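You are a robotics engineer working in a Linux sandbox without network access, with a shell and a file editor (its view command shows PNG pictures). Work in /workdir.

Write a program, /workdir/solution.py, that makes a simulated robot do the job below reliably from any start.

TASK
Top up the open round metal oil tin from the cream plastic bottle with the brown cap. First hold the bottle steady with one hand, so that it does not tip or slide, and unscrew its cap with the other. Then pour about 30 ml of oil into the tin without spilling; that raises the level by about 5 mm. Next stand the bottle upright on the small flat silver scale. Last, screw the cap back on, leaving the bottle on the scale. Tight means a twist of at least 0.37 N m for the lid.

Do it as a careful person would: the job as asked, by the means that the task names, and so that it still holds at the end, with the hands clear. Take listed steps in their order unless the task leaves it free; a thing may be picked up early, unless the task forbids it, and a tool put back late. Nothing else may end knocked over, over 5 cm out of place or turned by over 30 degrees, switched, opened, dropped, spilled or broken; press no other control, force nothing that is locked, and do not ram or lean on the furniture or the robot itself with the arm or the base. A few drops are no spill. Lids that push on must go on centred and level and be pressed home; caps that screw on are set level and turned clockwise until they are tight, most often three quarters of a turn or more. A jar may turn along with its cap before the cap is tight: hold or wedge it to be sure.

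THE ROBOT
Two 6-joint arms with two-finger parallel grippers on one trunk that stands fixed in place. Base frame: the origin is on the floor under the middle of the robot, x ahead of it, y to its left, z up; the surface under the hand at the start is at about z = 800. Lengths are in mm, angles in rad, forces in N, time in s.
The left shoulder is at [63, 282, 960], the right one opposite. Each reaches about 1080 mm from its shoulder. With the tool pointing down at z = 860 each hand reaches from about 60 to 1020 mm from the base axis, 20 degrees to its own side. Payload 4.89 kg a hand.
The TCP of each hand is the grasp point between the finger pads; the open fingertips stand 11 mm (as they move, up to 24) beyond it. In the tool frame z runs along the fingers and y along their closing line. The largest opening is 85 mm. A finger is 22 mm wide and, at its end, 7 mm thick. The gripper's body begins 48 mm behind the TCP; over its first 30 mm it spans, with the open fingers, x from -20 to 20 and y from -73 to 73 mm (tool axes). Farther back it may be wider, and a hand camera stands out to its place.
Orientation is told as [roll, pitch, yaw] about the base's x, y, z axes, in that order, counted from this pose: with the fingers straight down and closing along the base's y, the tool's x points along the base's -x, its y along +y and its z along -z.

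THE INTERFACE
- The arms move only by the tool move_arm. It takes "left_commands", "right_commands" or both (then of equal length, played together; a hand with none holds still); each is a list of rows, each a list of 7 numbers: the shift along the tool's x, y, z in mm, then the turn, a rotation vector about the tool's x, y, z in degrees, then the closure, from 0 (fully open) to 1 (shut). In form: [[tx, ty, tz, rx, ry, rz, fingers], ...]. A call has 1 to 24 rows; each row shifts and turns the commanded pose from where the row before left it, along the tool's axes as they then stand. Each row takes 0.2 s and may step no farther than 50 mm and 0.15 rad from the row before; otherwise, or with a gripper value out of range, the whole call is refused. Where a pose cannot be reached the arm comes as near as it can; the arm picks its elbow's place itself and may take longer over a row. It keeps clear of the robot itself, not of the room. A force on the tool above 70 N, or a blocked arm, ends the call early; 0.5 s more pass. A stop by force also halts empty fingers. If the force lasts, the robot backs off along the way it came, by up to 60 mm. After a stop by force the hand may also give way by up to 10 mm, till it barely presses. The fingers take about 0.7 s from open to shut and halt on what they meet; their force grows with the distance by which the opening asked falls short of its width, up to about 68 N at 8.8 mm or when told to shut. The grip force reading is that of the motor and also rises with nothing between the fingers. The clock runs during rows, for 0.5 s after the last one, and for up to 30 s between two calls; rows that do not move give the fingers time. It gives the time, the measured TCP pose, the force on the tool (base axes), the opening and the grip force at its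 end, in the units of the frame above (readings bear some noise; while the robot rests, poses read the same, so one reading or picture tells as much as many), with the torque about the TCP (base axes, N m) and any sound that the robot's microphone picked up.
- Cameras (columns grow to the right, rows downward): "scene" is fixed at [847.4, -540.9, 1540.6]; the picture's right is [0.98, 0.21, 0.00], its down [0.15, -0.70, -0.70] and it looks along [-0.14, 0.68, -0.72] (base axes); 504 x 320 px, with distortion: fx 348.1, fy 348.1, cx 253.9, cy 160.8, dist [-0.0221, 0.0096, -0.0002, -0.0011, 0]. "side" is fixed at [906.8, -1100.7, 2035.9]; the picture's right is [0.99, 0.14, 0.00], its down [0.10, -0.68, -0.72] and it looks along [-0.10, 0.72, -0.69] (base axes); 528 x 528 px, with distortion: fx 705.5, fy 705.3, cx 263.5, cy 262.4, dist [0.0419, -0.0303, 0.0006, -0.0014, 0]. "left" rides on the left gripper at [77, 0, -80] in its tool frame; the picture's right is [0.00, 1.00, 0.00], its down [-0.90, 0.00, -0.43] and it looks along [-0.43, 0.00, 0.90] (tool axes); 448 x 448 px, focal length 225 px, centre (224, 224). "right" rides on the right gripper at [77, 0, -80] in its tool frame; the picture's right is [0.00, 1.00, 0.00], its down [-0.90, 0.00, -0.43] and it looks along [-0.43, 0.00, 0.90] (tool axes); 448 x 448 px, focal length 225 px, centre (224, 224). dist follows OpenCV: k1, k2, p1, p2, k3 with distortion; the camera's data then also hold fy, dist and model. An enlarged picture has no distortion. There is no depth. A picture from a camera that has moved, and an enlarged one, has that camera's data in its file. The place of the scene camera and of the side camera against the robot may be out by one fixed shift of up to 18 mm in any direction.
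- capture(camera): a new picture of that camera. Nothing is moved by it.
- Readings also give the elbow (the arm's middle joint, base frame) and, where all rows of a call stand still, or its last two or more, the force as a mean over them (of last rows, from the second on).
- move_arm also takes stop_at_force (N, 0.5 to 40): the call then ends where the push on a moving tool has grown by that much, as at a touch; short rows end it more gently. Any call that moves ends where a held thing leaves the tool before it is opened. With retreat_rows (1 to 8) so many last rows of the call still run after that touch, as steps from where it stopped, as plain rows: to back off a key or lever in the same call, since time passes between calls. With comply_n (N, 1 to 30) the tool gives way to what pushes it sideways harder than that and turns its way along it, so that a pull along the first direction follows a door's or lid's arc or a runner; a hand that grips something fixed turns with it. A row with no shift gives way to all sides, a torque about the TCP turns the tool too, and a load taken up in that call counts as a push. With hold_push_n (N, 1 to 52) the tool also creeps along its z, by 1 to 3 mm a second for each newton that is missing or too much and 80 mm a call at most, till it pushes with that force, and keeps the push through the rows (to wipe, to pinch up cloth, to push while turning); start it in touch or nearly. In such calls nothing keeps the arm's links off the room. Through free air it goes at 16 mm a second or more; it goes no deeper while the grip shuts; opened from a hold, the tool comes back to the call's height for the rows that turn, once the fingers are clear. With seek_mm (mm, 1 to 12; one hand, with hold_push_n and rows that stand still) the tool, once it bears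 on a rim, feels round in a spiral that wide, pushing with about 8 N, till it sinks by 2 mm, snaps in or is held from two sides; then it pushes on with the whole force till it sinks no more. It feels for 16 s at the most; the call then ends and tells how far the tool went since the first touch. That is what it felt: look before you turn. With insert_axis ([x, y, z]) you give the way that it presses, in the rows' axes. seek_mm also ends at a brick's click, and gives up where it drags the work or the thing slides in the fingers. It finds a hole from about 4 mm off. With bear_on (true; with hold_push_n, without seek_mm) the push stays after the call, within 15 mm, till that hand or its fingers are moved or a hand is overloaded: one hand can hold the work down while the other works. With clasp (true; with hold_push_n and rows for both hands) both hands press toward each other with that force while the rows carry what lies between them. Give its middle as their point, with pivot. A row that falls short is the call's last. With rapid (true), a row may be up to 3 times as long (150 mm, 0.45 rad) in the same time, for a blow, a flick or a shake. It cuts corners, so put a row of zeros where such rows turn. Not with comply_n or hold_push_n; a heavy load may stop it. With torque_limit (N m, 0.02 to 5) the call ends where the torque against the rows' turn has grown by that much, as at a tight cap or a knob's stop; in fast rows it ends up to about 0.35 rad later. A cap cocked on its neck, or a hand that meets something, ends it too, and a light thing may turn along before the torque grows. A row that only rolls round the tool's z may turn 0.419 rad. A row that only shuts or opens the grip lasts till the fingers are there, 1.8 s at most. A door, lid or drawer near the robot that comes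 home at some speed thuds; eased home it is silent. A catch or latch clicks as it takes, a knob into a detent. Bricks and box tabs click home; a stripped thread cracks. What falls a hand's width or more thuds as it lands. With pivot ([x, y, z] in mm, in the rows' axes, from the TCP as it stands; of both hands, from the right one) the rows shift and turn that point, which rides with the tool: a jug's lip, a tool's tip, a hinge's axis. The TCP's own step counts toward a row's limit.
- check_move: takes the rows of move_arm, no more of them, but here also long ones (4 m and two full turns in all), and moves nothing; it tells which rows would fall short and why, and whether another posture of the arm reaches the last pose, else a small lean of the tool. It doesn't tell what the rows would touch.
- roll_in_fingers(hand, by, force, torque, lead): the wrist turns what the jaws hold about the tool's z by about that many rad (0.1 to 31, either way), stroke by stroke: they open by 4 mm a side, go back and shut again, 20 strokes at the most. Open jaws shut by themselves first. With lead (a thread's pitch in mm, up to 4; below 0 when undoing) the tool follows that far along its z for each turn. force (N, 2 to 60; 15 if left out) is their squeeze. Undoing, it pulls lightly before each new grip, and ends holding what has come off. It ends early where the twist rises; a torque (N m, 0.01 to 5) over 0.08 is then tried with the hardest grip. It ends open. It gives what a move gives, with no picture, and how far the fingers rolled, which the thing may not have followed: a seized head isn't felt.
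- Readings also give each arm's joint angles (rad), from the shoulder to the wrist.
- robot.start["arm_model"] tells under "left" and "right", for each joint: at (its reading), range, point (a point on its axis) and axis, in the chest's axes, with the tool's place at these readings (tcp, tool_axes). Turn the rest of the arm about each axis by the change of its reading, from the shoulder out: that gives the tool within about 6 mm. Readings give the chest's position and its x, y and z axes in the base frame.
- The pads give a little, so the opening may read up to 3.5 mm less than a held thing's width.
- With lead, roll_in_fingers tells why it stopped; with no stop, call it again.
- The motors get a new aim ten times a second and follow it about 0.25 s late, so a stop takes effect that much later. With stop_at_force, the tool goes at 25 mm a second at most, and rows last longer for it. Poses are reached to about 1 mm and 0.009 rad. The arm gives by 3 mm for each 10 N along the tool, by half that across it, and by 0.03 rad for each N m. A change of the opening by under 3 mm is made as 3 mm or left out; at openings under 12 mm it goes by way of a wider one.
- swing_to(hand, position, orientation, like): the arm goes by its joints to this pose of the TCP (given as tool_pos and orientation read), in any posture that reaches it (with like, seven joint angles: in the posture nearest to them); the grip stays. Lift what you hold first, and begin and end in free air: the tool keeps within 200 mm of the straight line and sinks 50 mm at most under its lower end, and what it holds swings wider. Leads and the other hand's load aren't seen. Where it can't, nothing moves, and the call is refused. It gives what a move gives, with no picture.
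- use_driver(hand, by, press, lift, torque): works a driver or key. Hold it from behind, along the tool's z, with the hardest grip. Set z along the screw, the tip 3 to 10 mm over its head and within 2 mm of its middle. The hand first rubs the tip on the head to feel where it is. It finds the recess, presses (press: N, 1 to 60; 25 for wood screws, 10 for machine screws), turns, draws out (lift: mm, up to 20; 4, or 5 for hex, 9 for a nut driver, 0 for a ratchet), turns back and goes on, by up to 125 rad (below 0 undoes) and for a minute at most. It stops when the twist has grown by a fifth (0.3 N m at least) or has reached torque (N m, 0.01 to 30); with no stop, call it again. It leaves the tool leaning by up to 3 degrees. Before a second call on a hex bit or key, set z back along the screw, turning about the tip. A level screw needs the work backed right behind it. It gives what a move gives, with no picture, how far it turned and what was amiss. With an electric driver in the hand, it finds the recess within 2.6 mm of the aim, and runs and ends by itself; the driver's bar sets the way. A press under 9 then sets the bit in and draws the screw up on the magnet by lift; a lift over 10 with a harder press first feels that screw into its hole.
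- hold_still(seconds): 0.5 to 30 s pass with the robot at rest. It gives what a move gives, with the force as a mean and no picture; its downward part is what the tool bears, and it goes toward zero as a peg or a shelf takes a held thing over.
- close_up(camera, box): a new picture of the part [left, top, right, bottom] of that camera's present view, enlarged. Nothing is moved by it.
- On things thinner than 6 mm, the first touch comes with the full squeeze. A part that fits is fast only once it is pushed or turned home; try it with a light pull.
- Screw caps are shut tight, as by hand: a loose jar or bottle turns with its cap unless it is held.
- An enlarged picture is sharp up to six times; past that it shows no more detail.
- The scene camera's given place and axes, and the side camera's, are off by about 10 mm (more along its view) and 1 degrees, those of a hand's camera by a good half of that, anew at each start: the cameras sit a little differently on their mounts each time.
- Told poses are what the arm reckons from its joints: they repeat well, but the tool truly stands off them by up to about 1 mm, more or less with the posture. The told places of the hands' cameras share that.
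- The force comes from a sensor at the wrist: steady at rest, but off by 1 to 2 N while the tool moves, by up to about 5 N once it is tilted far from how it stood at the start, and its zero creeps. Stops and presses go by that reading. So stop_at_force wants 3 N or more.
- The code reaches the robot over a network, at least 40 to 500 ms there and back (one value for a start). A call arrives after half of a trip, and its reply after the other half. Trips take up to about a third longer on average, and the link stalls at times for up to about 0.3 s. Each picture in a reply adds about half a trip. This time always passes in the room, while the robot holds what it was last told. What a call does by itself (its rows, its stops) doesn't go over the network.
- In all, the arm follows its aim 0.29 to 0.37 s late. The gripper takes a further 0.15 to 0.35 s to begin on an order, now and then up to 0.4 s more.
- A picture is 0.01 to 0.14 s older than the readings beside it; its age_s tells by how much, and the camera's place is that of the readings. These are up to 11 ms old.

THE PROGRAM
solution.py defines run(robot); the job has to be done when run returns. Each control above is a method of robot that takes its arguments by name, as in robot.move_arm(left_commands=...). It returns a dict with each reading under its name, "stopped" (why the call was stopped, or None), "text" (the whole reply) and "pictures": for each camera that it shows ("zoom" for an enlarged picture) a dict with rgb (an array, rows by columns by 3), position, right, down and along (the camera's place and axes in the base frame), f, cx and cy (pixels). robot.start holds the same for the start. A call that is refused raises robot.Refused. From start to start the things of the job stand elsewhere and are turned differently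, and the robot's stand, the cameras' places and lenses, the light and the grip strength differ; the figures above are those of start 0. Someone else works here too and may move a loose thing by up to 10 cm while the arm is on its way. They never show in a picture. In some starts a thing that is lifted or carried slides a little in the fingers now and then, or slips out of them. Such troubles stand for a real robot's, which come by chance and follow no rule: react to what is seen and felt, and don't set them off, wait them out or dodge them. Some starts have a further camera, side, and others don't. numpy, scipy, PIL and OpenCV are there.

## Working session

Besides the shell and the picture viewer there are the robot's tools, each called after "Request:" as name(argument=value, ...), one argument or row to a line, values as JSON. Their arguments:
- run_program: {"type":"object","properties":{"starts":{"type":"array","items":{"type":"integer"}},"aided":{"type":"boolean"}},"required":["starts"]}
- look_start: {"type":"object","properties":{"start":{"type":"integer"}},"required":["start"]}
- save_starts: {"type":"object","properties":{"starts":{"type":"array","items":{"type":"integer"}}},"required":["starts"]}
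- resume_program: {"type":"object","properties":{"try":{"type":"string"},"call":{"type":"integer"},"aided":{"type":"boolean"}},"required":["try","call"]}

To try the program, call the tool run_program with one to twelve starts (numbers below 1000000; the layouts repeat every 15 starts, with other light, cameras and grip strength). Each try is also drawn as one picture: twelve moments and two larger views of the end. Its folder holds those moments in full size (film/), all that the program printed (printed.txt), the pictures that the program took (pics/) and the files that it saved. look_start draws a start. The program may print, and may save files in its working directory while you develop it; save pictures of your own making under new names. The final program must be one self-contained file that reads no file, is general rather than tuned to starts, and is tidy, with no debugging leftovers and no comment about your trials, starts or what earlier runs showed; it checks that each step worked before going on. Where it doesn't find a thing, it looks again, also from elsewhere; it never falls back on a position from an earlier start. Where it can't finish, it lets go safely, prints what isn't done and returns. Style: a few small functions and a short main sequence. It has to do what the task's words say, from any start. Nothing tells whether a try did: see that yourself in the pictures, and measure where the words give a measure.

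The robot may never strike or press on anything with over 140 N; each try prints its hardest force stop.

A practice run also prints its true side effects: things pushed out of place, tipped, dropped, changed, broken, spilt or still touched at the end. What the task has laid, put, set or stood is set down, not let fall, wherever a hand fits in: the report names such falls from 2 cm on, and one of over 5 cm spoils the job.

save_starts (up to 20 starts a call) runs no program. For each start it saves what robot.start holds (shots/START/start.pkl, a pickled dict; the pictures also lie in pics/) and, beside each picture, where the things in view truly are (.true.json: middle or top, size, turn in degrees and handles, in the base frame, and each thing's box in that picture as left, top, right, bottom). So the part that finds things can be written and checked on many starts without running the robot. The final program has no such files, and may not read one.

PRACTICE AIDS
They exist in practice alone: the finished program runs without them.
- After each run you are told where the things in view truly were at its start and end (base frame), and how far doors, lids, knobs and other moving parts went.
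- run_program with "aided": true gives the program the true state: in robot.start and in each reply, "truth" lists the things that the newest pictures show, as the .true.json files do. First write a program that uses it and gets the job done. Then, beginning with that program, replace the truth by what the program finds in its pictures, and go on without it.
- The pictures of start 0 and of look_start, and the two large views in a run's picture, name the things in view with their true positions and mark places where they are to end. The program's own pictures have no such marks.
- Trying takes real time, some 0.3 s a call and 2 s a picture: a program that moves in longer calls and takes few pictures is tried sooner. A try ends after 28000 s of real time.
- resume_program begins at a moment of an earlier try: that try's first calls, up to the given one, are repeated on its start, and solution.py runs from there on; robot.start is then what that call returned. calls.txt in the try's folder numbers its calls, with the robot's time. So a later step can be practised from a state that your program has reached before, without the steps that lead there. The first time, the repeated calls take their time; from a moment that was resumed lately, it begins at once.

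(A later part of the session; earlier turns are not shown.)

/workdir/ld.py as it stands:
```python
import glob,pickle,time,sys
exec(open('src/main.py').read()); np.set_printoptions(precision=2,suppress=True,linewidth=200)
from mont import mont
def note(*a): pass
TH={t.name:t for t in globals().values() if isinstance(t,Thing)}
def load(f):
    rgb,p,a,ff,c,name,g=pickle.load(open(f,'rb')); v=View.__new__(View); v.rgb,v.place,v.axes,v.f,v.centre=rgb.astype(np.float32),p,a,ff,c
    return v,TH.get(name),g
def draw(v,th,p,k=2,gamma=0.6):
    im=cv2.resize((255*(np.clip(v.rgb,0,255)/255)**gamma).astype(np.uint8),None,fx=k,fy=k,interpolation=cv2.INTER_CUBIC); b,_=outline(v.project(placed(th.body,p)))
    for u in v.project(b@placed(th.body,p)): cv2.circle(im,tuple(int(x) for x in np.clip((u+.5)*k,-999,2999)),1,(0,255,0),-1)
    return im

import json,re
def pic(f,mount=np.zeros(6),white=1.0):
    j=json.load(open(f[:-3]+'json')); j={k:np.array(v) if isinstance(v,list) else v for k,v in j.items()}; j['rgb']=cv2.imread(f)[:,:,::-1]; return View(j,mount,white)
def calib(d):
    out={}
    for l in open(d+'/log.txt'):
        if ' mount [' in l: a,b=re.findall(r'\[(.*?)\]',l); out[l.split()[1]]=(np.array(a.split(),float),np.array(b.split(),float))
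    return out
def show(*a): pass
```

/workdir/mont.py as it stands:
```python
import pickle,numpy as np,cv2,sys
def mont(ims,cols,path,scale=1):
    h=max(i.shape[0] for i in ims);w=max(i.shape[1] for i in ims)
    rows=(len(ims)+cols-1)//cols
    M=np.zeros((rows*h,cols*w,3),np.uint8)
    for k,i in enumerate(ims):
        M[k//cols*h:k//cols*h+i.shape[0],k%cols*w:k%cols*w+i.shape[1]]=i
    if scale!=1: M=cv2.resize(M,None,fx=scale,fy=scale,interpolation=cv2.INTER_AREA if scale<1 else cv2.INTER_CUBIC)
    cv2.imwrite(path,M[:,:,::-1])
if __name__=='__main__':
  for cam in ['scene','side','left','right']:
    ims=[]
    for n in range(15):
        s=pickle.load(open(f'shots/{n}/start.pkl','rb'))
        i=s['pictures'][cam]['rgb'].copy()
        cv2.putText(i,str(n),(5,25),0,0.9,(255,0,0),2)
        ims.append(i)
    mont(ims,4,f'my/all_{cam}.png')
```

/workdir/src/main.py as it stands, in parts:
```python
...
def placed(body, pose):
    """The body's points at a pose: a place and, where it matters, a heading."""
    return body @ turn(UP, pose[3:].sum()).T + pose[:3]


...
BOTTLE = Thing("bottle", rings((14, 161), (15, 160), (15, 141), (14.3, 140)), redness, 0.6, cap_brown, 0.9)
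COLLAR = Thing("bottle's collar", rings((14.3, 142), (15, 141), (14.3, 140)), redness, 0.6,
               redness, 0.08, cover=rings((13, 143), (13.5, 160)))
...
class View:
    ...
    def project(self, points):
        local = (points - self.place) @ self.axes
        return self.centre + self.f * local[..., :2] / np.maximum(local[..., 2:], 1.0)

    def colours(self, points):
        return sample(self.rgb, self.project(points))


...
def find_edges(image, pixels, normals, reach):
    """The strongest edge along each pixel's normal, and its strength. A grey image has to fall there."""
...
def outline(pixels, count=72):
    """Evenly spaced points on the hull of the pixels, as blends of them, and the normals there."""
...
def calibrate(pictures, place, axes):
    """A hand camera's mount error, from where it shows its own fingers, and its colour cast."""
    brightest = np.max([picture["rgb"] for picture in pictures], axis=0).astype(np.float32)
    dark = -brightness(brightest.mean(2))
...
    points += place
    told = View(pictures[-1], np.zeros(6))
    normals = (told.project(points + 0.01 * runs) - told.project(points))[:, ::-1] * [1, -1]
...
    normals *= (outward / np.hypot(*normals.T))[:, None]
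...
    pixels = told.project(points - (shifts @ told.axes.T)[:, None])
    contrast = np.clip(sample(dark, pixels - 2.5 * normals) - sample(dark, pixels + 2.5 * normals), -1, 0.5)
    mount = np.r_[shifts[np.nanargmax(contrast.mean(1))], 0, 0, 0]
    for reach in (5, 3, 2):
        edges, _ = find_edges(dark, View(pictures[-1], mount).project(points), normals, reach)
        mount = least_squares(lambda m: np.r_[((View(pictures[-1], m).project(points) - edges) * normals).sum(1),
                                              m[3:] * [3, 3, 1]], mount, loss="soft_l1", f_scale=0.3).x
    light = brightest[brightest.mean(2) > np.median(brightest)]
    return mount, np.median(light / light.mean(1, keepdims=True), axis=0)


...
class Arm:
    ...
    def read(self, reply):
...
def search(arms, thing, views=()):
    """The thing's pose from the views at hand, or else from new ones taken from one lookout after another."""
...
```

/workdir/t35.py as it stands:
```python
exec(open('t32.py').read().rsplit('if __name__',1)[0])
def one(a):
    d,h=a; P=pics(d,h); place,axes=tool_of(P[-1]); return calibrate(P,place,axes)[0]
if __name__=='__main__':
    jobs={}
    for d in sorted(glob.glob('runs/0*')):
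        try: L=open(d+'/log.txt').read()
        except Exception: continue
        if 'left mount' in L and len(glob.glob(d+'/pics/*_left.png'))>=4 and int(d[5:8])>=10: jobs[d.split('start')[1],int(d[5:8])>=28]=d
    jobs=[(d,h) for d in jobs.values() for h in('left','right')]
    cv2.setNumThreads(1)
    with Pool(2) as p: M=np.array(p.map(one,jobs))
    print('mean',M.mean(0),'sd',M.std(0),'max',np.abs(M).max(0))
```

Request:
run_program(
  starts=[49,35,29,52,26],
  aided=true,
)

```text
start 49: the program ran to its end; ended at 44 s after 78 calls; force stops 0; side effects: none; picture: runs/030_start49/film.png
truly, at the start (base frame, mm): bottle of rust guard oil middle [809.0, 127.0, 879.0], turned 141.0 degrees; open oil tin middle [813.0, 241.0, 820.0], turned 85.0 degrees; small parts scale pan top [903.0, -100.0, 818.0], turned -90.0 degrees; cleaning sponge middle [590.0, -180.0, 816.0]; steel parts tray middle [500.0, 145.0, 817.0], turned -90.0 degrees; round boring tool bit middle [567.0, -15.0, 806.0], turned -90.0 degrees; spanner middle [743.0, -120.0, 804.0], turned -89.0 degrees; round boring tool bit middle [477.0, -15.0, 806.0], turned -90.0 degrees; small parts scale tare button middle [799.0, -155.0, 819.0], slid to -0.0 (shut 0.0, open 2.0); lid middle [809.0, 127.0, 953.0], turned 141.0 degrees; small parts scale middle [885.0, -100.0, 809.0], turned -90.0 degrees; oiling brush middle [550.0, -500.0, 808.0], turned -90.0 degrees
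truly, at the end (base frame, mm): bottle of rust guard oil middle [809.0, 127.0, 879.0], turned 141.0 degrees; open oil tin middle [813.0, 241.0, 820.0], turned 85.0 degrees; small parts scale pan top [903.0, -100.0, 818.0], turned -90.0 degrees; small parts scale tare button middle [799.0, -155.0, 819.0], slid to -0.0 (shut 0.0, open 2.0); spanner middle [743.0, -120.0, 804.0], turned -89.0 degrees; small parts scale middle [885.0, -100.0, 809.0], turned -90.0 degrees; feed bracket with lead screw middle [974.0, -396.0, 845.0], turned 10.0 degrees; lid middle [809.0, 127.0, 953.0], turned 141.0 degrees; bearing ring of the feed bracket middle [1023.0, -372.0, 846.0], turned to 0.0 degrees (shut 0.0, open 360.0); cleaning sponge middle [590.0, -180.0, 816.0]; nozzle of the short torch neck middle [760.0, -483.0, 809.0], turned -148.0 degrees; steel parts tray middle [500.0, 145.0, 817.0], turned -90.0 degrees; lead screw middle [921.0, -506.0, 838.0], turned to -0.0 degrees (shut 0.0, open -24840.0); wing nut of the short-handled threaded sleeve middle [1001.0, -466.0, 836.0], turned to -0.3 degrees (shut -1440.0, open 7743.0); short torch neck middle [793.0, -501.0, 809.0], turned -148.0 degrees; elbow torch neck middle [861.0, -512.0, 810.0], turned 90.0 degrees
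truly, parts that move: small parts scale tare button slides from 0 (shut) to 2 (open) mm: -0 at the start, -0 to -0 on the way, -0 at the end; bearing ring of the feed bracket turns from 0 (shut) to 360 (open) degrees: 0 at the start, 0 to 0 on the way, 0 at the end; lead screw turns from 0 (shut) to -24840 (open) degrees: -0 at the start, -0 to -0 on the way, -0 at the end; wing nut of the short-handled threaded sleeve turns from -1440 (shut) to 7743 (open) degrees: -0.3 at the start, -0.3 to -0.3 on the way, -0.3 at the end

start 35: the program ran to its end; ended at 71 s after 78 calls; force stops 0; side effects: none; picture: runs/030_start35/film.png
truly, at the start (base frame, mm): bottle of rust guard oil middle [789.0, 53.0, 879.0], turned -107.0 degrees; open oil tin middle [942.0, 131.0, 820.0], turned 132.0 degrees; small parts scale pan top [953.0, -100.0, 818.0], turned -90.0 degrees; cleaning sponge middle [640.0, -180.0, 816.0]; steel parts tray middle [550.0, 145.0, 817.0], turned -90.0 degrees; lid middle [789.0, 53.0, 953.0], turned -107.0 degrees; round boring tool bit middle [527.0, -15.0, 806.0], turned -90.0 degrees; round boring tool bit middle [617.0, -15.0, 806.0], turned -90.0 degrees
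truly, at the end (base frame, mm): bottle of rust guard oil middle [789.0, 53.0, 879.0], turned -107.0 degrees; open oil tin middle [942.0, 131.0, 820.0], turned 132.0 degrees; small parts scale pan top [953.0, -100.0, 818.0], turned -90.0 degrees; small parts scale tare button middle [849.0, -155.0, 819.0], slid to -0.0 (shut 0.0, open 2.0); spanner middle [793.0, -120.0, 804.0], turned -89.0 degrees; small parts scale middle [935.0, -100.0, 809.0], turned -90.0 degrees; feed bracket with lead screw middle [1024.0, -396.0, 845.0], turned 10.0 degrees; lid middle [789.0, 53.0, 953.0], turned -107.0 degrees; bearing ring of the feed bracket middle [1073.0, -372.0, 846.0], turned to 0.0 degrees (shut 0.0, open 360.0); cleaning sponge middle [640.0, -180.0, 816.0]; steel parts tray middle [550.0, 145.0, 817.0], turned -90.0 degrees; nozzle of the short torch neck middle [810.0, -483.0, 809.0], turned -148.0 degrees; lead screw middle [971.0, -506.0, 838.0], turned to -0.0 degrees (shut 0.0, open -24840.0); wing nut of the short-handled threaded sleeve middle [1051.0, -466.0, 836.0], turned to -0.3 degrees (shut -1440.0, open 7743.0); short torch neck middle [843.0, -501.0, 809.0], turned -148.0 degrees; elbow torch neck middle [911.0, -512.0, 810.0], turned 90.0 degrees
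truly, parts that move: small parts scale tare button slides from 0 (shut) to 2 (open) mm: -0 at the start, -0 to -0 on the way, -0 at the end; bearing ring of the feed bracket turns from 0 (shut) to 360 (open) degrees: 0 at the start, 0 to 0 on the way, 0 at the end; lead screw turns from 0 (shut) to -24840 (open) degrees: -0 at the start, -0 to -0 on the way, -0 at the end; wing nut of the short-handled threaded sleeve turns from -1440 (shut) to 7743 (open) degrees: -0.3 at the start, -0.3 to -0.3 on the way, -0.3 at the end

start 29: the program ran to its end; ended at 57 s after 84 calls; force stops 0; side effects: none; picture: runs/030_start29/film.png
truly, at the start (base frame, mm): bottle of rust guard oil middle [694.0, 245.0, 879.0], turned -138.0 degrees; open oil tin middle [844.0, 190.0, 820.0], turned 69.0 degrees; small parts scale pan top [853.0, -100.0, 818.0], turned -90.0 degrees; lid middle [694.0, 245.0, 953.0], turned -138.0 degrees; cleaning sponge middle [540.0, -180.0, 816.0]; round boring tool bit middle [517.0, -15.0, 806.0], turned -90.0 degrees; spanner middle [693.0, -120.0, 804.0], turned -89.0 degrees; round boring tool bit middle [427.0, -15.0, 806.0], turned -90.0 degrees; small parts scale tare button middle [749.0, -155.0, 819.0], slid to -0.0 (shut 0.0, open 2.0); small parts scale middle [835.0, -100.0, 809.0], turned -90.0 degrees; steel parts tray middle [450.0, 145.0, 817.0], turned -90.0 degrees
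truly, at the end (base frame, mm): bottle of rust guard oil middle [694.0, 245.0, 879.0], turned -138.0 degrees; open oil tin middle [844.0, 190.0, 820.0], turned 69.0 degrees; small parts scale pan top [853.0, -100.0, 818.0], turned -90.0 degrees; lid middle [694.0, 245.0, 953.0], turned -138.0 degrees; small parts scale tare button middle [749.0, -155.0, 819.0], slid to -0.0 (shut 0.0, open 2.0); spanner middle [693.0, -120.0, 804.0], turned -89.0 degrees; small parts scale middle [835.0, -100.0, 809.0], turned -90.0 degrees; feed bracket with lead screw middle [924.0, -396.0, 845.0], turned 10.0 degrees; bearing ring of the feed bracket middle [973.0, -372.0, 846.0], turned to 0.0 degrees (shut 0.0, open 360.0); cleaning sponge middle [540.0, -180.0, 816.0]; nozzle of the short torch neck middle [710.0, -482.0, 809.0], turned -148.0 degrees; lead screw middle [872.0, -506.0, 838.0], turned to -0.0 degrees (shut 0.0, open -24840.0); wing nut of the short-handled threaded sleeve middle [951.0, -466.0, 836.0], turned to -0.3 degrees (shut -1440.0, open 7743.0); elbow torch neck middle [811.0, -512.0, 810.0], turned 90.0 degrees; short torch neck middle [743.0, -501.0, 809.0], turned -148.0 degrees; bag of torch necks and nozzles middle [764.0, -511.0, 805.0]
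truly, parts that move: small parts scale tare button slides from 0 (shut) to 2 (open) mm: -0 at the start, -0 to -0 on the way, -0 at the end; bearing ring of the feed bracket turns from 0 (shut) to 360 (open) degrees: 0 at the start, 0 to 0 on the way, 0 at the end; lead screw turns from 0 (shut) to -24840 (open) degrees: -0 at the start, -0 to -0 on the way, -0 at the end; wing nut of the short-handled threaded sleeve turns from -1440 (shut) to 7743 (open) degrees: -0.3 at the start, -0.3 to -0.3 on the way, -0.3 at the end

start 52: the program ran to its end; ended at 81 s after 78 calls; force stops 0; side effects: none; picture: runs/030_start52/film.png
truly, at the start (base frame, mm): bottle of rust guard oil middle [738.0, 241.0, 879.0], turned 86.0 degrees; open oil tin middle [849.0, 143.0, 820.0], turned 165.0 degrees; small parts scale pan top [903.0, -100.0, 818.0], turned -90.0 degrees; lid middle [738.0, 241.0, 953.0], turned 86.0 degrees; cleaning sponge middle [590.0, -180.0, 816.0]; round boring tool bit middle [567.0, -15.0, 806.0], turned -90.0 degrees; round boring tool bit middle [477.0, -15.0, 806.0], turned -90.0 degrees; spanner middle [743.0, -120.0, 804.0], turned -89.0 degrees; steel parts tray middle [500.0, 145.0, 817.0], turned -90.0 degrees; small parts scale tare button middle [799.0, -155.0, 819.0], slid to -0.0 (shut 0.0, open 2.0)
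truly, at the end (base frame, mm): bottle of rust guard oil middle [738.0, 241.0, 879.0], turned 86.0 degrees; open oil tin middle [849.0, 143.0, 820.0], turned 165.0 degrees; small parts scale pan top [903.0, -100.0, 818.0], turned -90.0 degrees; lid middle [738.0, 241.0, 953.0], turned 86.0 degrees; small parts scale tare button middle [799.0, -155.0, 819.0], slid to -0.0 (shut 0.0, open 2.0); spanner middle [743.0, -120.0, 804.0], turned -89.0 degrees; small parts scale middle [885.0, -100.0, 809.0], turned -90.0 degrees; feed bracket with lead screw middle [974.0, -396.0, 845.0], turned 10.0 degrees; bearing ring of the feed bracket middle [1023.0, -372.0, 846.0], turned to 0.0 degrees (shut 0.0, open 360.0); cleaning sponge middle [590.0, -180.0, 816.0]; nozzle of the short torch neck middle [760.0, -482.0, 809.0], turned -148.0 degrees; steel parts tray middle [500.0, 145.0, 817.0], turned -90.0 degrees; lead screw middle [922.0, -506.0, 838.0], turned to -0.0 degrees (shut 0.0, open -24840.0); wing nut of the short-handled threaded sleeve middle [1001.0, -466.0, 836.0], turned to -0.3 degrees (shut -1440.0, open 7743.0); short torch neck middle [793.0, -501.0, 809.0], turned -148.0 degrees; elbow torch neck middle [861.0, -512.0, 810.0], turned 90.0 degrees
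truly, parts that move: small parts scale tare button slides from 0 (shut) to 2 (open) mm: -0 at the start, -0 to -0 on the way, -0 at the end; bearing ring of the feed bracket turns from 0 (shut) to 360 (open) degrees: 0 at the start, 0 to 0 on the way, 0 at the end; lead screw turns from 0 (shut) to -24840 (open) degrees: -0 at the start, -0 to -0 on the way, -0 at the end; wing nut of the short-handled threaded sleeve turns from -1440 (shut) to 7743 (open) degrees: -0.3 at the start, -0.3 to -0.3 on the way, -0.3 at the end

start 26: the program ran to its end; ended at 47 s after 87 calls; force stops 0; side effects: none; picture: runs/030_start26/film.png
truly, at the start (base frame, mm): bottle of rust guard oil middle [756.0, 87.0, 879.0], turned 138.0 degrees; open oil tin middle [751.0, 218.0, 820.0], turned 108.0 degrees; small parts scale pan top [853.0, -100.0, 818.0], turned -90.0 degrees; steel parts tray middle [450.0, 145.0, 817.0], turned -90.0 degrees; cleaning sponge middle [540.0, -180.0, 816.0]; lid middle [756.0, 87.0, 953.0], turned 138.0 degrees; round boring tool bit middle [517.0, -15.0, 806.0], turned -90.0 degrees; spanner middle [693.0, -120.0, 804.0], turned -89.0 degrees; round boring tool bit middle [427.0, -15.0, 806.0], turned -90.0 degrees; small parts scale tare button middle [749.0, -155.0, 819.0], slid to -0.0 (shut 0.0, open 2.0)
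truly, at the end (base frame, mm): bottle of rust guard oil middle [756.0, 87.0, 879.0], turned 138.0 degrees; open oil tin middle [751.0, 218.0, 820.0], turned 108.0 degrees; small parts scale pan top [853.0, -100.0, 818.0], turned -90.0 degrees; small parts scale tare button middle [749.0, -155.0, 819.0], slid to -0.0 (shut 0.0, open 2.0); spanner middle [693.0, -120.0, 804.0], turned -89.0 degrees; small parts scale middle [835.0, -100.0, 809.0], turned -90.0 degrees; feed bracket with lead screw middle [924.0, -396.0, 845.0], turned 10.0 degrees; lid middle [756.0, 87.0, 953.0], turned 138.0 degrees; bearing ring of the feed bracket middle [973.0, -372.0, 846.0], turned to 0.0 degrees (shut 0.0, open 360.0); cleaning sponge middle [540.0, -180.0, 816.0]; nozzle of the short torch neck middle [710.0, -482.0, 809.0], turned -148.0 degrees; lead screw middle [872.0, -506.0, 838.0], turned to -0.0 degrees (shut 0.0, open -24840.0); short torch neck middle [743.0, -501.0, 809.0], turned -148.0 degrees; elbow torch neck middle [811.0, -512.0, 810.0], turned 90.0 degrees; bag of torch necks and nozzles middle [764.0, -511.0, 805.0]; nozzle of the long torch neck middle [696.0, -510.0, 809.0], turned -128.0 degrees
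truly, parts that move: small parts scale tare button slides from 0 (shut) to 2 (open) mm: -0 at the start, -0 to -0 on the way, -0 at the end; bearing ring of the feed bracket turns from 0 (shut) to 360 (open) degrees: 0 at the start, 0 to 0 on the way, 0 at the end; lead screw turns from 0 (shut) to -24840 (open) degrees: -0 at the start, -0 to -0 on the way, -0 at the end
```

```bash
cd /workdir; cat >> t35.py <<'EOF'
    for j,m in zip(jobs,M):
        if np.abs(m[3:]).max()>0.9: print(j,m)
EOF
OMP_NUM_THREADS=1 python t35.py; grep -h mount runs/030*/log.txt | cut -c1-80
```

```text
mean [-0.03  1.01  1.16  0.08 -0.01  0.07] sd [3.87 3.91 7.33 0.39 0.29 0.36] max [ 9.72  8.66 21.24  2.93  0.94  1.03]
('runs/013_start15', 'right') [-3.35 -6.56 16.21 -2.93  0.07 -0.61]
('runs/017_start34', 'right') [-2.78  5.72 -9.5   0.9  -0.11  0.22]
('runs/019_start880081', 'left') [-0.67  2.71  0.53  0.38  0.17  1.03]
('runs/026_start52', 'left') [ 0.86  2.14 12.13  0.12 -0.94  0.63]
  18.3 left mount [-0.88  1.07  0.94 -0.4  -0.47  0.51] [1.01 1.01 0.98]
  18.3 right mount [ 9.22  1.93 -8.05  0.03  0.22  0.11] [1.04 1.01 0.94]
  20.7 left mount [-1.8  -1.73 11.28 -0.01 -0.66  0.81] [1.04 1.01 0.96]
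  20.7 right mount [  1.45  -0.79 -14.86   0.16  -0.03  -0.57] [1.11 1.   0.89]
  24.1 left mount [-1.29  6.44 -3.31 -0.11  0.11 -0.09] [1.06 1.   0.94]
  24.1 right mount [ 1.97  8.15 -4.01 -0.02  0.08 -0.26] [1.06 1.01 0.94]
  19.5 left mount [-1.87  8.06  3.48  0.33 -0.05  0.09] [1.   1.01 0.99]
  19.5 right mount [ 3.87  8.27  1.24  0.29 -0.19 -0.21] [0.98 1.02 1.  ]
  25.4 left mount [-0.79  0.42 11.87 -0.31 -0.41  0.35] [1.   1.01 0.99]
  25.4 right mount [-4.21  6.39  0.77  0.44  0.09  0.16] [1.05 1.01 0.94]
```

```bash
cd /workdir; cat > corpus.py <<'EOF'
exec(open('ld.py').read())
import os
def corpus():
    """(file, name, truth pose or None, kind)"""
    out=[]
    for d in sorted(glob.glob('runs/030*')+glob.glob('runs/029*')+glob.glob('runs/026*')+glob.glob('runs/02[1258]*')):
        neg=None; lastfit=None
        for l in open(d+'/log.txt'):
            if ' NEG ' in l: neg=np.array(re.search(r'\[(.*?)\]',l)[1].split(),float)
            m=re.search(r' fit (\d+) (\w+) (.*?) \[(.*?)\] d .*\] ([\d.]+)',l)
            if m:
                pose=np.array(m[4].split(),float); f=f'{d}/fit{int(m[1]):03}.pkl'
                if os.path.exists(f): out.append((f,m[3],pose,float(m[5]),neg))
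                neg=None
    return out
EOF
cat > t36.py <<'EOF'
exec(open('corpus.py').read())
C=corpus(); import collections; print(collections.Counter((c[1],c[4] is not None) for c in C))
def metrics(view,thing,pose):
    image=thing.edges(view.rgb); scale=view.f/np.linalg.norm(placed(thing.body,pose).mean(0)-view.place); reach=max(2.0,scale*thing.sharpness)
    px=lambda p:view.project(placed(p,pose))
    blend,normals=outline(px(thing.body)); points=blend@thing.body
    if thing.cover is not None:
        cover=cv2.convexHull(px(thing.cover).astype(np.float32)); seen=[cv2.pointPolygonTest(cover,tuple(p),False)<0 for p in px(points)]; points,normals=points[seen],normals[seen]
    if len(points)<20: return [0]*6
    edges,strength=find_edges(image,px(points),normals,reach); near=np.abs(((px(points)-edges)*normals).sum(1))<reach/3
    face=thing.body[:90]; c=face.mean(0); disc=c+np.sqrt(np.linspace(.02,.95,24))[:,None,None]*(face-c)
    col=np.mean(np.nan_to_num(thing.colour(view.colours(placed(disc,pose)))))
    return [np.mean(near&(strength>t)) for t in (0.0225,0.05,0.08,0.12,0.2)]+[col]
R=[]
for f,name,pose,share,neg in C:
    if name not in TH or name=='cap': continue
    if name=="bottle's collar" and neg is None and (len(R)%3 or abs(pose[2]-810)>12): continue
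    v,th,g=load(f); R.append((f,name,pose,share,neg,g,metrics(v,th,pose)))
pickle.dump(R,open('my/met.pkl','wb')); print(len(R))
EOF
python t36.py
```

```text
Counter({("bottle's collar", False): 501, ('bottle', False): 315, ('scale', False): 122, ('tin', False): 109, ('tin', True): 75, ('scale', True): 75, ('bottle', True): 45, ("bottle's collar", True): 30, ('cap', False): 8})
775
```

```bash
cd /workdir; sed -i 's/for reach in (5, 3, 2):/for reach in (3, 3, 2):/' src/main.py; OMP_NUM_THREADS=1 python t35.py; cat > t37.py <<'EOF'
import pickle,numpy as np
np.set_printoptions(precision=2,suppress=True,linewidth=200)
R=pickle.load(open('my/met.pkl','rb'))
for name in ('bottle',"bottle's collar",'tin','scale'):
    pos,neg=[],[]
    for f,n,pose,share,true,g,m in R:
        if n!=name: continue
        if true is not None:
            e=np.linalg.norm(pose[:2]-true[:2])
            if e<8 and share>0.5: pos.append((f,m))
            elif e>20 and np.all(np.abs(pose[:3]-g[:3]-[0,0,5])<[35,35,19]): neg.append((f,m))
        elif '029_' not in f and '025' not in f and share>0.5 and abs(pose[2]-g[2])<14: pos.append((f,m))
    P=np.array([m for _,m in pos]); N=np.array([m for _,m in neg])
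    print(name,len(P),len(N)); print(' pos min',np.sort(P,0)[:3],'p5',np.percentile(P,5,axis=0)); print(' neg max',np.sort(N,0)[::-1][:3])
    print('  low col',[(pos[k][0][5:],round(P[k,5],2)) for k in np.argsort(P[:,5])[:3]],'\n  low .08',[(pos[k][0][5:]) for k in np.argsort(P[:,2])[:3]],'\n  hi neg',[(neg[k][0][5:]) for k in np.argsort(-N[:,2])[:3]])
EOF
python t37.py
```

```text
mean [-0.04  1.03  1.14  0.09 -0.01  0.06] sd [3.89 3.87 7.31 0.29 0.29 0.35] max [ 9.71  8.67 21.24  0.97  0.93  1.04]
('runs/013_start15', 'right') [-3.01 -3.9  14.7  -0.97  0.19 -0.15]
('runs/017_start34', 'right') [-2.77  5.72 -9.5   0.9  -0.11  0.22]
('runs/019_start880081', 'left') [-0.66  2.71  0.53  0.38  0.17  1.04]
('runs/026_start52', 'left') [ 0.85  2.14 12.13  0.12 -0.93  0.63]
bottle 232 21
 pos min [[0.54 0.54 0.54 0.54 0.54 0.19]
 [0.57 0.57 0.57 0.57 0.57 0.19]
 [0.6  0.6  0.6  0.6  0.6  0.2 ]] p5 [0.67 0.67 0.67 0.67 0.67 0.46]
 neg max [[0.53 0.44 0.29 0.28 0.28 0.75]
 [0.49 0.42 0.26 0.25 0.25 0.69]
 [0.49 0.39 0.26 0.21 0.19 0.22]]
  low col [('028_start48/fit006.pkl', np.float64(0.19)), ('022_start48/fit006.pkl', np.float64(0.19)), ('021_start48/fit006.pkl', np.float64(0.2))] 
  low .08 ['021_start101/fit001.pkl', '021_start45/fit001.pkl', '026_start26/fit001.pkl'] 
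  hi neg ['030_start52/fit013.pkl', '030_start49/fit005.pkl', '030_start52/fit011.pkl']
bottle's collar 6 7
 pos min [[0.82 0.82 0.8  0.8  0.73 0.17]
 [0.86 0.86 0.86 0.86 0.82 0.18]
 [0.91 0.89 0.86 0.86 0.84 0.18]] p5 [0.83 0.83 0.81 0.81 0.75 0.17]
 neg max [[0.45 0.42 0.37 0.16 0.02 0.23]
 [0.42 0.2  0.16 0.14 0.   0.2 ]
 [0.35 0.12 0.09 0.05 0.   0.16]]
  low col [('021_start48/fit009.pkl', np.float64(0.17)), ('021_start45/fit014.pkl', np.float64(0.18)), ('022_start42/fit009.pkl', np.float64(0.18))] 
  low .08 ['030_start26/fit024.pkl', '030_start49/fit017.pkl', '030_start52/fit017.pkl'] 
  hi neg ['030_start49/fit019.pkl', '030_start35/fit019.pkl', '030_start26/fit019.pkl']
tin 76 44
 pos min [[0.71 0.65 0.58 0.53 0.53 0.03]
 [0.75 0.75 0.71 0.68 0.62 0.17]
 [0.76 0.76 0.76 0.72 0.67 0.28]] p5 [0.8  0.8  0.76 0.76 0.75 0.28]
 neg max [[0.68 0.67 0.62 0.6  0.56 0.5 ]
 [0.67 0.64 0.61 0.57 0.49 0.5 ]
 [0.65 0.64 0.6  0.54 0.46 0.5 ]]
  low col [('028_start101/fit002.pkl', np.float64(0.03)), ('026_start20/fit003.pkl', np.float64(0.17)), ('021_start45/fit002.pkl', np.float64(0.28))] 
  low .08 ['028_start101/fit002.pkl', '030_start49/fit002.pkl', '026_start20/fit003.pkl'] 
  hi neg ['030_start52/fit031.pkl', '030_start35/fit030.pkl', '030_start52/fit033.pkl']
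scale 104 56
 pos min [[0.74 0.71 0.71 0.69 0.69 0.  ]
 [0.76 0.75 0.75 0.74 0.71 0.  ]
 [0.78 0.75 0.75 0.75 0.72 0.  ]] p5 [0.81 0.78 0.76 0.75 0.74 0.  ]
 neg max [[0.78 0.68 0.67 0.67 0.65 0.07]
 [0.75 0.65 0.65 0.65 0.61 0.06]
 [0.74 0.64 0.61 0.61 0.61 0.06]]
  low col [('021_start101/fit003.pkl', np.float64(0.0)), ('021_start101/fit013.pkl', np.float64(0.0)), ('021_start101/fit014.pkl', np.float64(0.0))] 
  low .08 ['028_start20/fit003.pkl', '021_start123454/fit014.pkl', '026_start35/fit003.pkl'] 
  hi neg ['030_start49/fit050.pkl', '030_start52/fit048.pkl', '030_start52/fit037.pkl']
```

```bash
cd /workdir && wc -l src/main.py && sed -n 1,340p src/main.py
```

```text
992 src/main.py
"""Tops up the oil tin from the bottle, stands the bottle on the scale and screws its cap back on.

The left hand holds and carries the bottle; the right hand works the cap and watches the oil.
All things are found in the hand cameras' pictures. Lengths are in mm and angles in degrees.
The place of a thing is the middle of its foot; that of a cap is the foot of a bottle that it would shut.
"""
from collections import namedtuple

import cv2
import numpy as np
from scipy.optimize import least_squares
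from scipy.signal import fftconvolve
from scipy.spatial.transform import Rotation

UP = np.array([0.0, 0.0, 1.0])
TOOL_DOWN = np.diag([-1.0, 1.0, -1.0])
CAMERA_IN_TOOL = np.array([77.0, 0.0, -80.0])
TABLE = 800.0
CELL = 2.5
PLAN = np.mgrid[400:1150:CELL, -450:450:CELL, TABLE:TABLE + 1].T[0].transpose(1, 0, 2)  # places on the bench
BOTTLE_WIDTH, GRIP_HEIGHT, MOUTH_HEIGHT = 54.0, 83.0, 158.0
CAP_WIDTH, CAP_MIDDLE, CAP_PITCH = 29.5, 153.0, 5.0
CAP_RISE = 4.5  # how much higher a cap sits before it is screwed on
TIN_INSIDE = 44.0
BESIDE_TIN = 80.0  # from the tin's middle to that of the upright bottle
DOSE_ML, TIGHT_NM = 30.0, 0.37
CARRY_HEIGHT, CARRY_STEP = 70.0, 15  # the height of the carried bottle's foot, and the length of a row with a load
HANDY_PLACE = np.array([740.0, 80.0, TABLE])  # both hands reach a bottle held over it
FAR_PLACE = np.array([760.0, 350.0, TABLE])  # a bottle held over it leaves the bench to the right hand
POUR_HEADING = 3
FLIP_HEADING = -112


class Trouble(Exception):
    """A step did not work."""


# ---------------------------------------------------------------- geometry

def turn(axis, degrees):
    return Rotation.from_rotvec(np.multiply(axis, degrees), degrees=True).as_matrix()


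def toward(heading):
    return turn(UP, heading)[:, 0]


def bearing(vector):
    return np.degrees(np.arctan2(vector[1], vector[0]))


def tool_axes(heading, lean, camera_on_top):
    """Fingers that lean from straight down toward the heading and close along a level line."""
    return turn(UP, heading) @ turn([0, 1, 0], -lean) @ TOOL_DOWN @ turn(UP, 180 * camera_on_top)


def rings(*radii_and_heights):
    """Points on level circles about the z axis."""
    angles = np.radians(np.arange(2, 360, 4))
    return np.concatenate([np.c_[r * np.cos(angles), r * np.sin(angles), np.full(90, z)] for r, z in radii_and_heights])


def slab(length, width, corner, height):
    """Points round a level rectangle with rounded corners."""
    circle = rings((corner, height))
    return circle + np.sign(circle) * [length / 2 - corner, width / 2 - corner, 0]


def placed(body, pose):
    """The body's points at a pose: a place and, where it matters, a heading."""
    return body @ turn(UP, pose[3:].sum()).T + pose[:3]


# ---------------------------------------------------------------- what the things look like

def ramp(value, none, full):
    return np.clip((value - none) / (full - none), 0, 1)


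def brightness(rgb):
    return np.log(rgb + 20)


def tints(rgb):
    """How much redder than green, and how much greener than blue, each pixel is."""
    red, green, blue = np.moveaxis(np.log(rgb + 8), -1, 0)
    return red - green, green - blue


def cap_brown(rgb):
    return ramp(np.minimum(*tints(rgb)), 0.05, 0.45)


def deep_brown(rgb):
    return ramp(np.minimum(*tints(rgb)), 0.3, 0.45)


def redness(rgb):
    return ramp(tints(rgb)[0], 0.05, 0.3)


def oil_olive(rgb):
    red, yellow = tints(rgb)
    return ramp(yellow - 2 * np.abs(red), 0.1, 0.3)


def display_mint(rgb):
    red, yellow = tints(rgb)
    return ramp(red, -0.04, -0.09) * ramp(red, -0.35, -0.25) * ramp(yellow, -0.08, -0.02) * ramp(rgb[..., 1], 70, 110)


# body: points whose hull is the outline; edges: the image that shows that outline, to so many mm;
# colour: what shows on the top face, and on what share of it; headings: the ways it may be turned;
# cover: points whose hull hides a part of the outline.
Thing = namedtuple("Thing", "name body edges sharpness colour share headings cover", defaults=(None,) * 4)
BOTTLE = Thing("bottle", rings((14, 161), (15, 160), (15, 141), (14.3, 140)), redness, 0.6, cap_brown, 0.9)
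COLLAR = Thing("bottle's collar", rings((14.3, 142), (15, 141), (14.3, 140)), redness, 0.6,
               redness, 0.08, cover=rings((13, 143), (13.5, 160)))
CAP = Thing("cap", rings((14, 16), (15, 15), (15, 0)), redness, 0.8, deep_brown, 0.3)
CAP_ON_SIDE = CAP._replace(body=(CAP.body - 8 * UP) @ turn([0, 1, 0], 90).T + 15 * UP)
TIN = Thing("tin", rings((44.5, 40)), brightness, 2.0, oil_olive, 0.15)
SCALE = Thing("scale", slab(220, 166, 18, 18), brightness, 5.0, display_mint, 0.015, range(-90, 90, 5))


# ---------------------------------------------------------------- vision

class View:
    """A picture with its camera's place, corrected for the camera's mount and colour cast."""

    def __init__(self, picture, mount, white=1.0):
        told = np.c_[picture["right"], picture["down"], picture["along"]]
        self.rgb = (picture["rgb"] / white).astype(np.float32)
        self.place = picture["position"] + told @ mount[:3]
        self.axes = told @ turn(mount[3:], 1)
        self.f, self.centre = picture["f"], np.array([picture["cx"], picture["cy"]]) - 0.5

    def project(self, points):
        local = (points - self.place) @ self.axes
        return self.centre + self.f * local[..., :2] / np.maximum(local[..., 2:], 1.0)

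    def colours(self, points):
        return sample(self.rgb, self.project(points))


def sample(image, pixels):
    """The image's values at a table of pixels; NaN outside it."""
    return cv2.remap(image, pixels.astype(np.float32), None, cv2.INTER_LINEAR, borderValue=(np.nan,) * 3)


def find_edges(image, pixels, normals, reach):
    """The strongest edge along each pixel's normal, and its strength. A grey image has to fall there."""
    steps = np.linspace(-reach, reach, 41)
    lines = pixels[:, None] + steps[:, None] * normals[:, None]
    half = max(0.7, reach / 16) * normals[:, None]
    fall = np.nan_to_num(sample(image, lines - half) - sample(image, lines + half))
    strength = (np.linalg.norm(fall, axis=2) if fall.ndim == 3 else np.maximum(fall, 0)) + 1e-6
    best = np.argmax(strength * (1 - 0.6 * (steps / reach) ** 2), axis=1)
    weights = strength ** 3 * (np.abs(steps - steps[best, None]) <= max(1.0, reach / 12))
    return pixels + (weights @ steps / weights.sum(1))[:, None] * normals, strength.max(1)


def outline(pixels, count=72):
    """Evenly spaced points on the hull of the pixels, as blends of them, and the normals there."""
    hull = cv2.convexHull(pixels.astype(np.float32), returnPoints=False)[:, 0]
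    hull = np.r_[hull, hull[0]]
    sides = np.diff(pixels[hull], axis=0)
    ends = np.r_[0, np.cumsum(np.linalg.norm(sides, axis=1))]
    at = np.interp((np.arange(count) + 0.5) / count * ends[-1], ends, np.arange(len(ends)))
    side, part = at.astype(int), at[:, None] % 1
    points = np.eye(len(pixels))
    normals = sides[side][:, ::-1] * [1, -1]
    return (1 - part) * points[hull[side]] + part * points[hull[side + 1]], normals / np.hypot(*normals.T)[:, None]


def fit_outline(view, thing, pose):
    """Moves the thing till its outline lies on edges. Gives its pose and the share of the outline that fits."""
    image = thing.edges(view.rgb)
    scale = view.f / np.linalg.norm(placed(thing.body, pose).mean(0) - view.place)

    def pixels(points, step=0):
        return view.project(placed(points, pose + step))

    for reach in np.maximum(2.0, scale * np.geomspace(12, thing.sharpness, 6)):
        blend, normals = outline(pixels(thing.body))
        points = blend @ thing.body
        if thing.cover is not None:
            cover = cv2.convexHull(pixels(thing.cover).astype(np.float32))
            seen = [cv2.pointPolygonTest(cover, tuple(pixel), False) < 0 for pixel in pixels(points)]
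            points, normals = points[seen], normals[seen]
        if len(points) < 20:
            return pose, 0.0
        edges, strength = find_edges(image, pixels(points), normals, reach)
        weights = np.minimum(1, strength / max(0.15, np.percentile(strength, 60)))

        def misses(step):
            return ((pixels(points, step) - edges) * normals).sum(1)

        pose = pose + least_squares(lambda step: np.r_[weights * misses(step), 0.02 * step], 0 * pose,
                                    loss="cauchy", f_scale=reach / 6).x
    return pose, np.mean((np.abs(misses(0)) < reach / 3) & (weights > 0.15))


def edge_directions(image, faint):
    """Each pixel's edge as a complex number whose angle is twice its direction; edges over faint count as 1."""
    slope = np.nan_to_num(np.atleast_3d(cv2.Sobel(image, -1, 1, 0) + 1j * cv2.Sobel(image, -1, 0, 1)))
    return (slope ** 2).sum(2) / ((np.abs(slope) ** 2).sum(2) + faint ** 2)


def from_above(views, height):
    """Each view as a plan of the bench at a height over it, and the edges in those plans."""
    plans = [view.colours(PLAN + height * UP) for view in views]
    return plans, np.array([edge_directions(cv2.GaussianBlur(brightness(plan), (0, 0), 1.5), 0.2) for plan in plans])


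def bare_place(views):
    """The barest place on that part of the bench where the right hand can turn every way."""
    plans, edges = from_above(views, 0)
    seen = np.isfinite(plans).all(3)
    busy = cv2.GaussianBlur((np.abs(edges).sum(0) + 0.05) / (seen.sum(0) + 0.05), (0, 0), 30 / CELL)
    handy = np.linalg.norm(PLAN - [680, -200, TABLE], axis=2) < 150
    return PLAN[handy][busy[handy].argmin()]


def spot(views, thing):
    """The likeliest poses on the bench of a thing's top face, from its edges and colour as seen from above."""
    plans, edges = from_above(views, thing.body[:, 2].max())
    colour = np.mean([np.nan_to_num(thing.colour(plan)) for plan in plans], axis=0)
    size = int(np.hypot(*thing.body[:, :2].T).max() / CELL) + 3
    headings, scores = thing.headings or [0], []
    for heading in headings:
        corners = (thing.body[:90] @ turn(UP, heading).T)[:, 1::-1] / CELL + size
        face = cv2.fillConvexPoly(np.zeros((2 * size + 1,) * 2, np.float32), np.int32(16 * corners), 1, shift=4)
        border = edge_directions(face, 2)
        scores.append(fftconvolve(edges.mean(0), border.conj() / np.abs(border).sum(), "same").real
                      * ramp(fftconvolve(colour, face / face.sum(), "same"), 0, thing.share))
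    scores = np.array(scores)
    for _ in range(3):
        k, i, j = np.unravel_index(scores.argmax(), scores.shape)
        note("   spot", thing.name, PLAN[i, j], headings[k], round(scores.max(), 3))  # DEV
        if scores[k, i, j] > 0.03:
            yield np.r_[PLAN[i, j], headings[k]] if thing.headings else PLAN[i, j]
        scores[:, np.linalg.norm(PLAN - PLAN[i, j], axis=2) < size * CELL / 2] = 0


def pad_edges():
    """Points on the edges of the open finger pads in the tool frame, each with its edge's run and lighter side."""
    edges = [((5, 42.6, 11), (-5, 42.6, 11), (0, -1, 0), 8),
             ((-11, 42.6, 4), (-11, 42.6, -22), (0, -1, 0), 14),
             ((11, 43.5, 8), (11, 47.5, 8), (0, 0, 1), 8),
             ((11, 44.5, -25.9), (11, 48, -25.9), (0, 0, 1), 8),
             ((11, 43.85, 4), (11, 43.85, -22), (0, 1, 0), 14),
             ((11, 49, -4), (11, 49, -22), (0, -1, 0), 8)]
    one = np.array([(point, np.subtract(end, start), lighter)
                    for start, end, lighter, count in edges for point in np.linspace(start, end, count)])
    return np.concatenate([one, one * [1, -1, 1]]).transpose(1, 0, 2)


def calibrate(pictures, place, axes):
    """A hand camera's mount error, from where it shows its own fingers, and its colour cast."""
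    brightest = np.max([picture["rgb"] for picture in pictures], axis=0).astype(np.float32)
    dark = -brightness(brightest.mean(2))
    points, runs, lighter = pad_edges() @ axes.T
    points += place
    told = View(pictures[-1], np.zeros(6))
    normals = (told.project(points + 0.01 * runs) - told.project(points))[:, ::-1] * [1, -1]
    outward = np.sign(((told.project(points + lighter) - told.project(points)) * normals).sum(1))
    normals *= (outward / np.hypot(*normals.T))[:, None]
    shifts = np.mgrid[-18:19:1.5, -18:19:1.5, -28:29:2].reshape(3, -1).T
    pixels = told.project(points - (shifts @ told.axes.T)[:, None])
    contrast = np.clip(sample(dark, pixels - 2.5 * normals) - sample(dark, pixels + 2.5 * normals), -1, 0.5)
    mount = np.r_[shifts[np.nanargmax(contrast.mean(1))], 0, 0, 0]
    for reach in (3, 3, 2):
        edges, _ = find_edges(dark, View(pictures[-1], mount).project(points), normals, reach)
        mount = least_squares(lambda m: np.r_[((View(pictures[-1], m).project(points) - edges) * normals).sum(1),
                                              m[3:] * [3, 3, 1]], mount, loss="soft_l1", f_scale=0.3).x
    light = brightest[brightest.mean(2) > np.median(brightest)]
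    return mount, np.median(light / light.mean(1, keepdims=True), axis=0)


def oil_depth(view, tin):
    """How far under the rim the oil stands: where the tin's far wall darkens."""
    depths = np.arange(4, 39, 0.05)
    wall = TIN_INSIDE * np.array([toward(bearing(tin - view.place) + side) for side in range(-45, 46)])
    red = brightness(view.colours(tin + wall + (40 - depths)[:, None, None] * UP))[..., 0]
    fall = np.maximum(np.median(np.nan_to_num(red[:-20] - red[20:]), axis=1), 0)
    weights = fall ** 3 * (np.abs(depths[10:-10] - depths[10 + fall.argmax()]) < 1.2)
    return weights @ depths[10:-10] / (weights.sum() + 1e-9)


# ---------------------------------------------------------------- the arms

class Arm:
    """One arm with its gripper and its camera."""

    def __init__(self, robot, hand):
        self.robot, self.hand = robot, hand
        self.mount, self.white, self.closure = np.zeros(6), 1.0, 0.0
        self.read(robot.start)

    def read(self, reply):
        self.place, angles, self.force, self.torque, self.width = (
            np.array(reply[f"{self.hand}_{key}"]) for key in ("tool_pos", "orientation", "wrist_force", "torque", "width"))
        self.force = np.array(reply.get(f"{self.hand}_mean force", self.force))
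        self.axes = Rotation.from_euler("xyz", angles).as_matrix() @ TOOL_DOWN
        self.time, self.picture = reply["time"], None
        trace(self, reply)  # DEV
        return reply["stopped"]

    def rows(self, poses, step, degrees):
        rows, place, axes = [], self.place, self.axes
        for new_place, new_axes in poses:
            spin = Rotation.from_matrix(axes.T @ new_axes).as_rotvec(degrees=True)
            count = int(max(np.linalg.norm(new_place - place) / step, np.linalg.norm(spin) / degrees) + 0.999) or 1
            rows += [np.r_[(new_place - place) @ axes @ turn(spin, k / count) / count, spin / count, self.closure].tolist()
                     for k in range(count)]
            place, axes = new_place, new_axes
        return rows

    def move(self, *poses, step=40, degrees=7.5, **limits):
        """Goes through poses (place, axes); tells whether one of the limits ended the move."""
        rows = self.rows(poses, step, degrees)
        for first in range(0, len(rows), 24):
            stopped = self.read(self.robot.move_arm(**{f"{self.hand}_commands": rows[first:first + 24]}, **limits))
            if stopped and (not limits or "left the tool" in stopped):
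                raise Trouble(stopped)
            if stopped:
                return True
        if np.linalg.norm(self.place - poses[-1][0]) > 10:
            raise Trouble(f"the {self.hand} hand does not reach its aim")
        return False

    def swing(self, place, axes, posture):
        angles = Rotation.from_matrix(axes @ TOOL_DOWN).as_euler("xyz").tolist()
        if self.read(self.robot.swing_to(hand=self.hand, position=place.tolist(), orientation=angles, like=posture)):
            raise Trouble(f"the {self.hand} arm was stopped in its swing")

    def raised(self, height):
        """The present pose, taken up to the height if it lies lower."""
        return self.place + max(0, height - self.place[2]) * UP, self.axes
```

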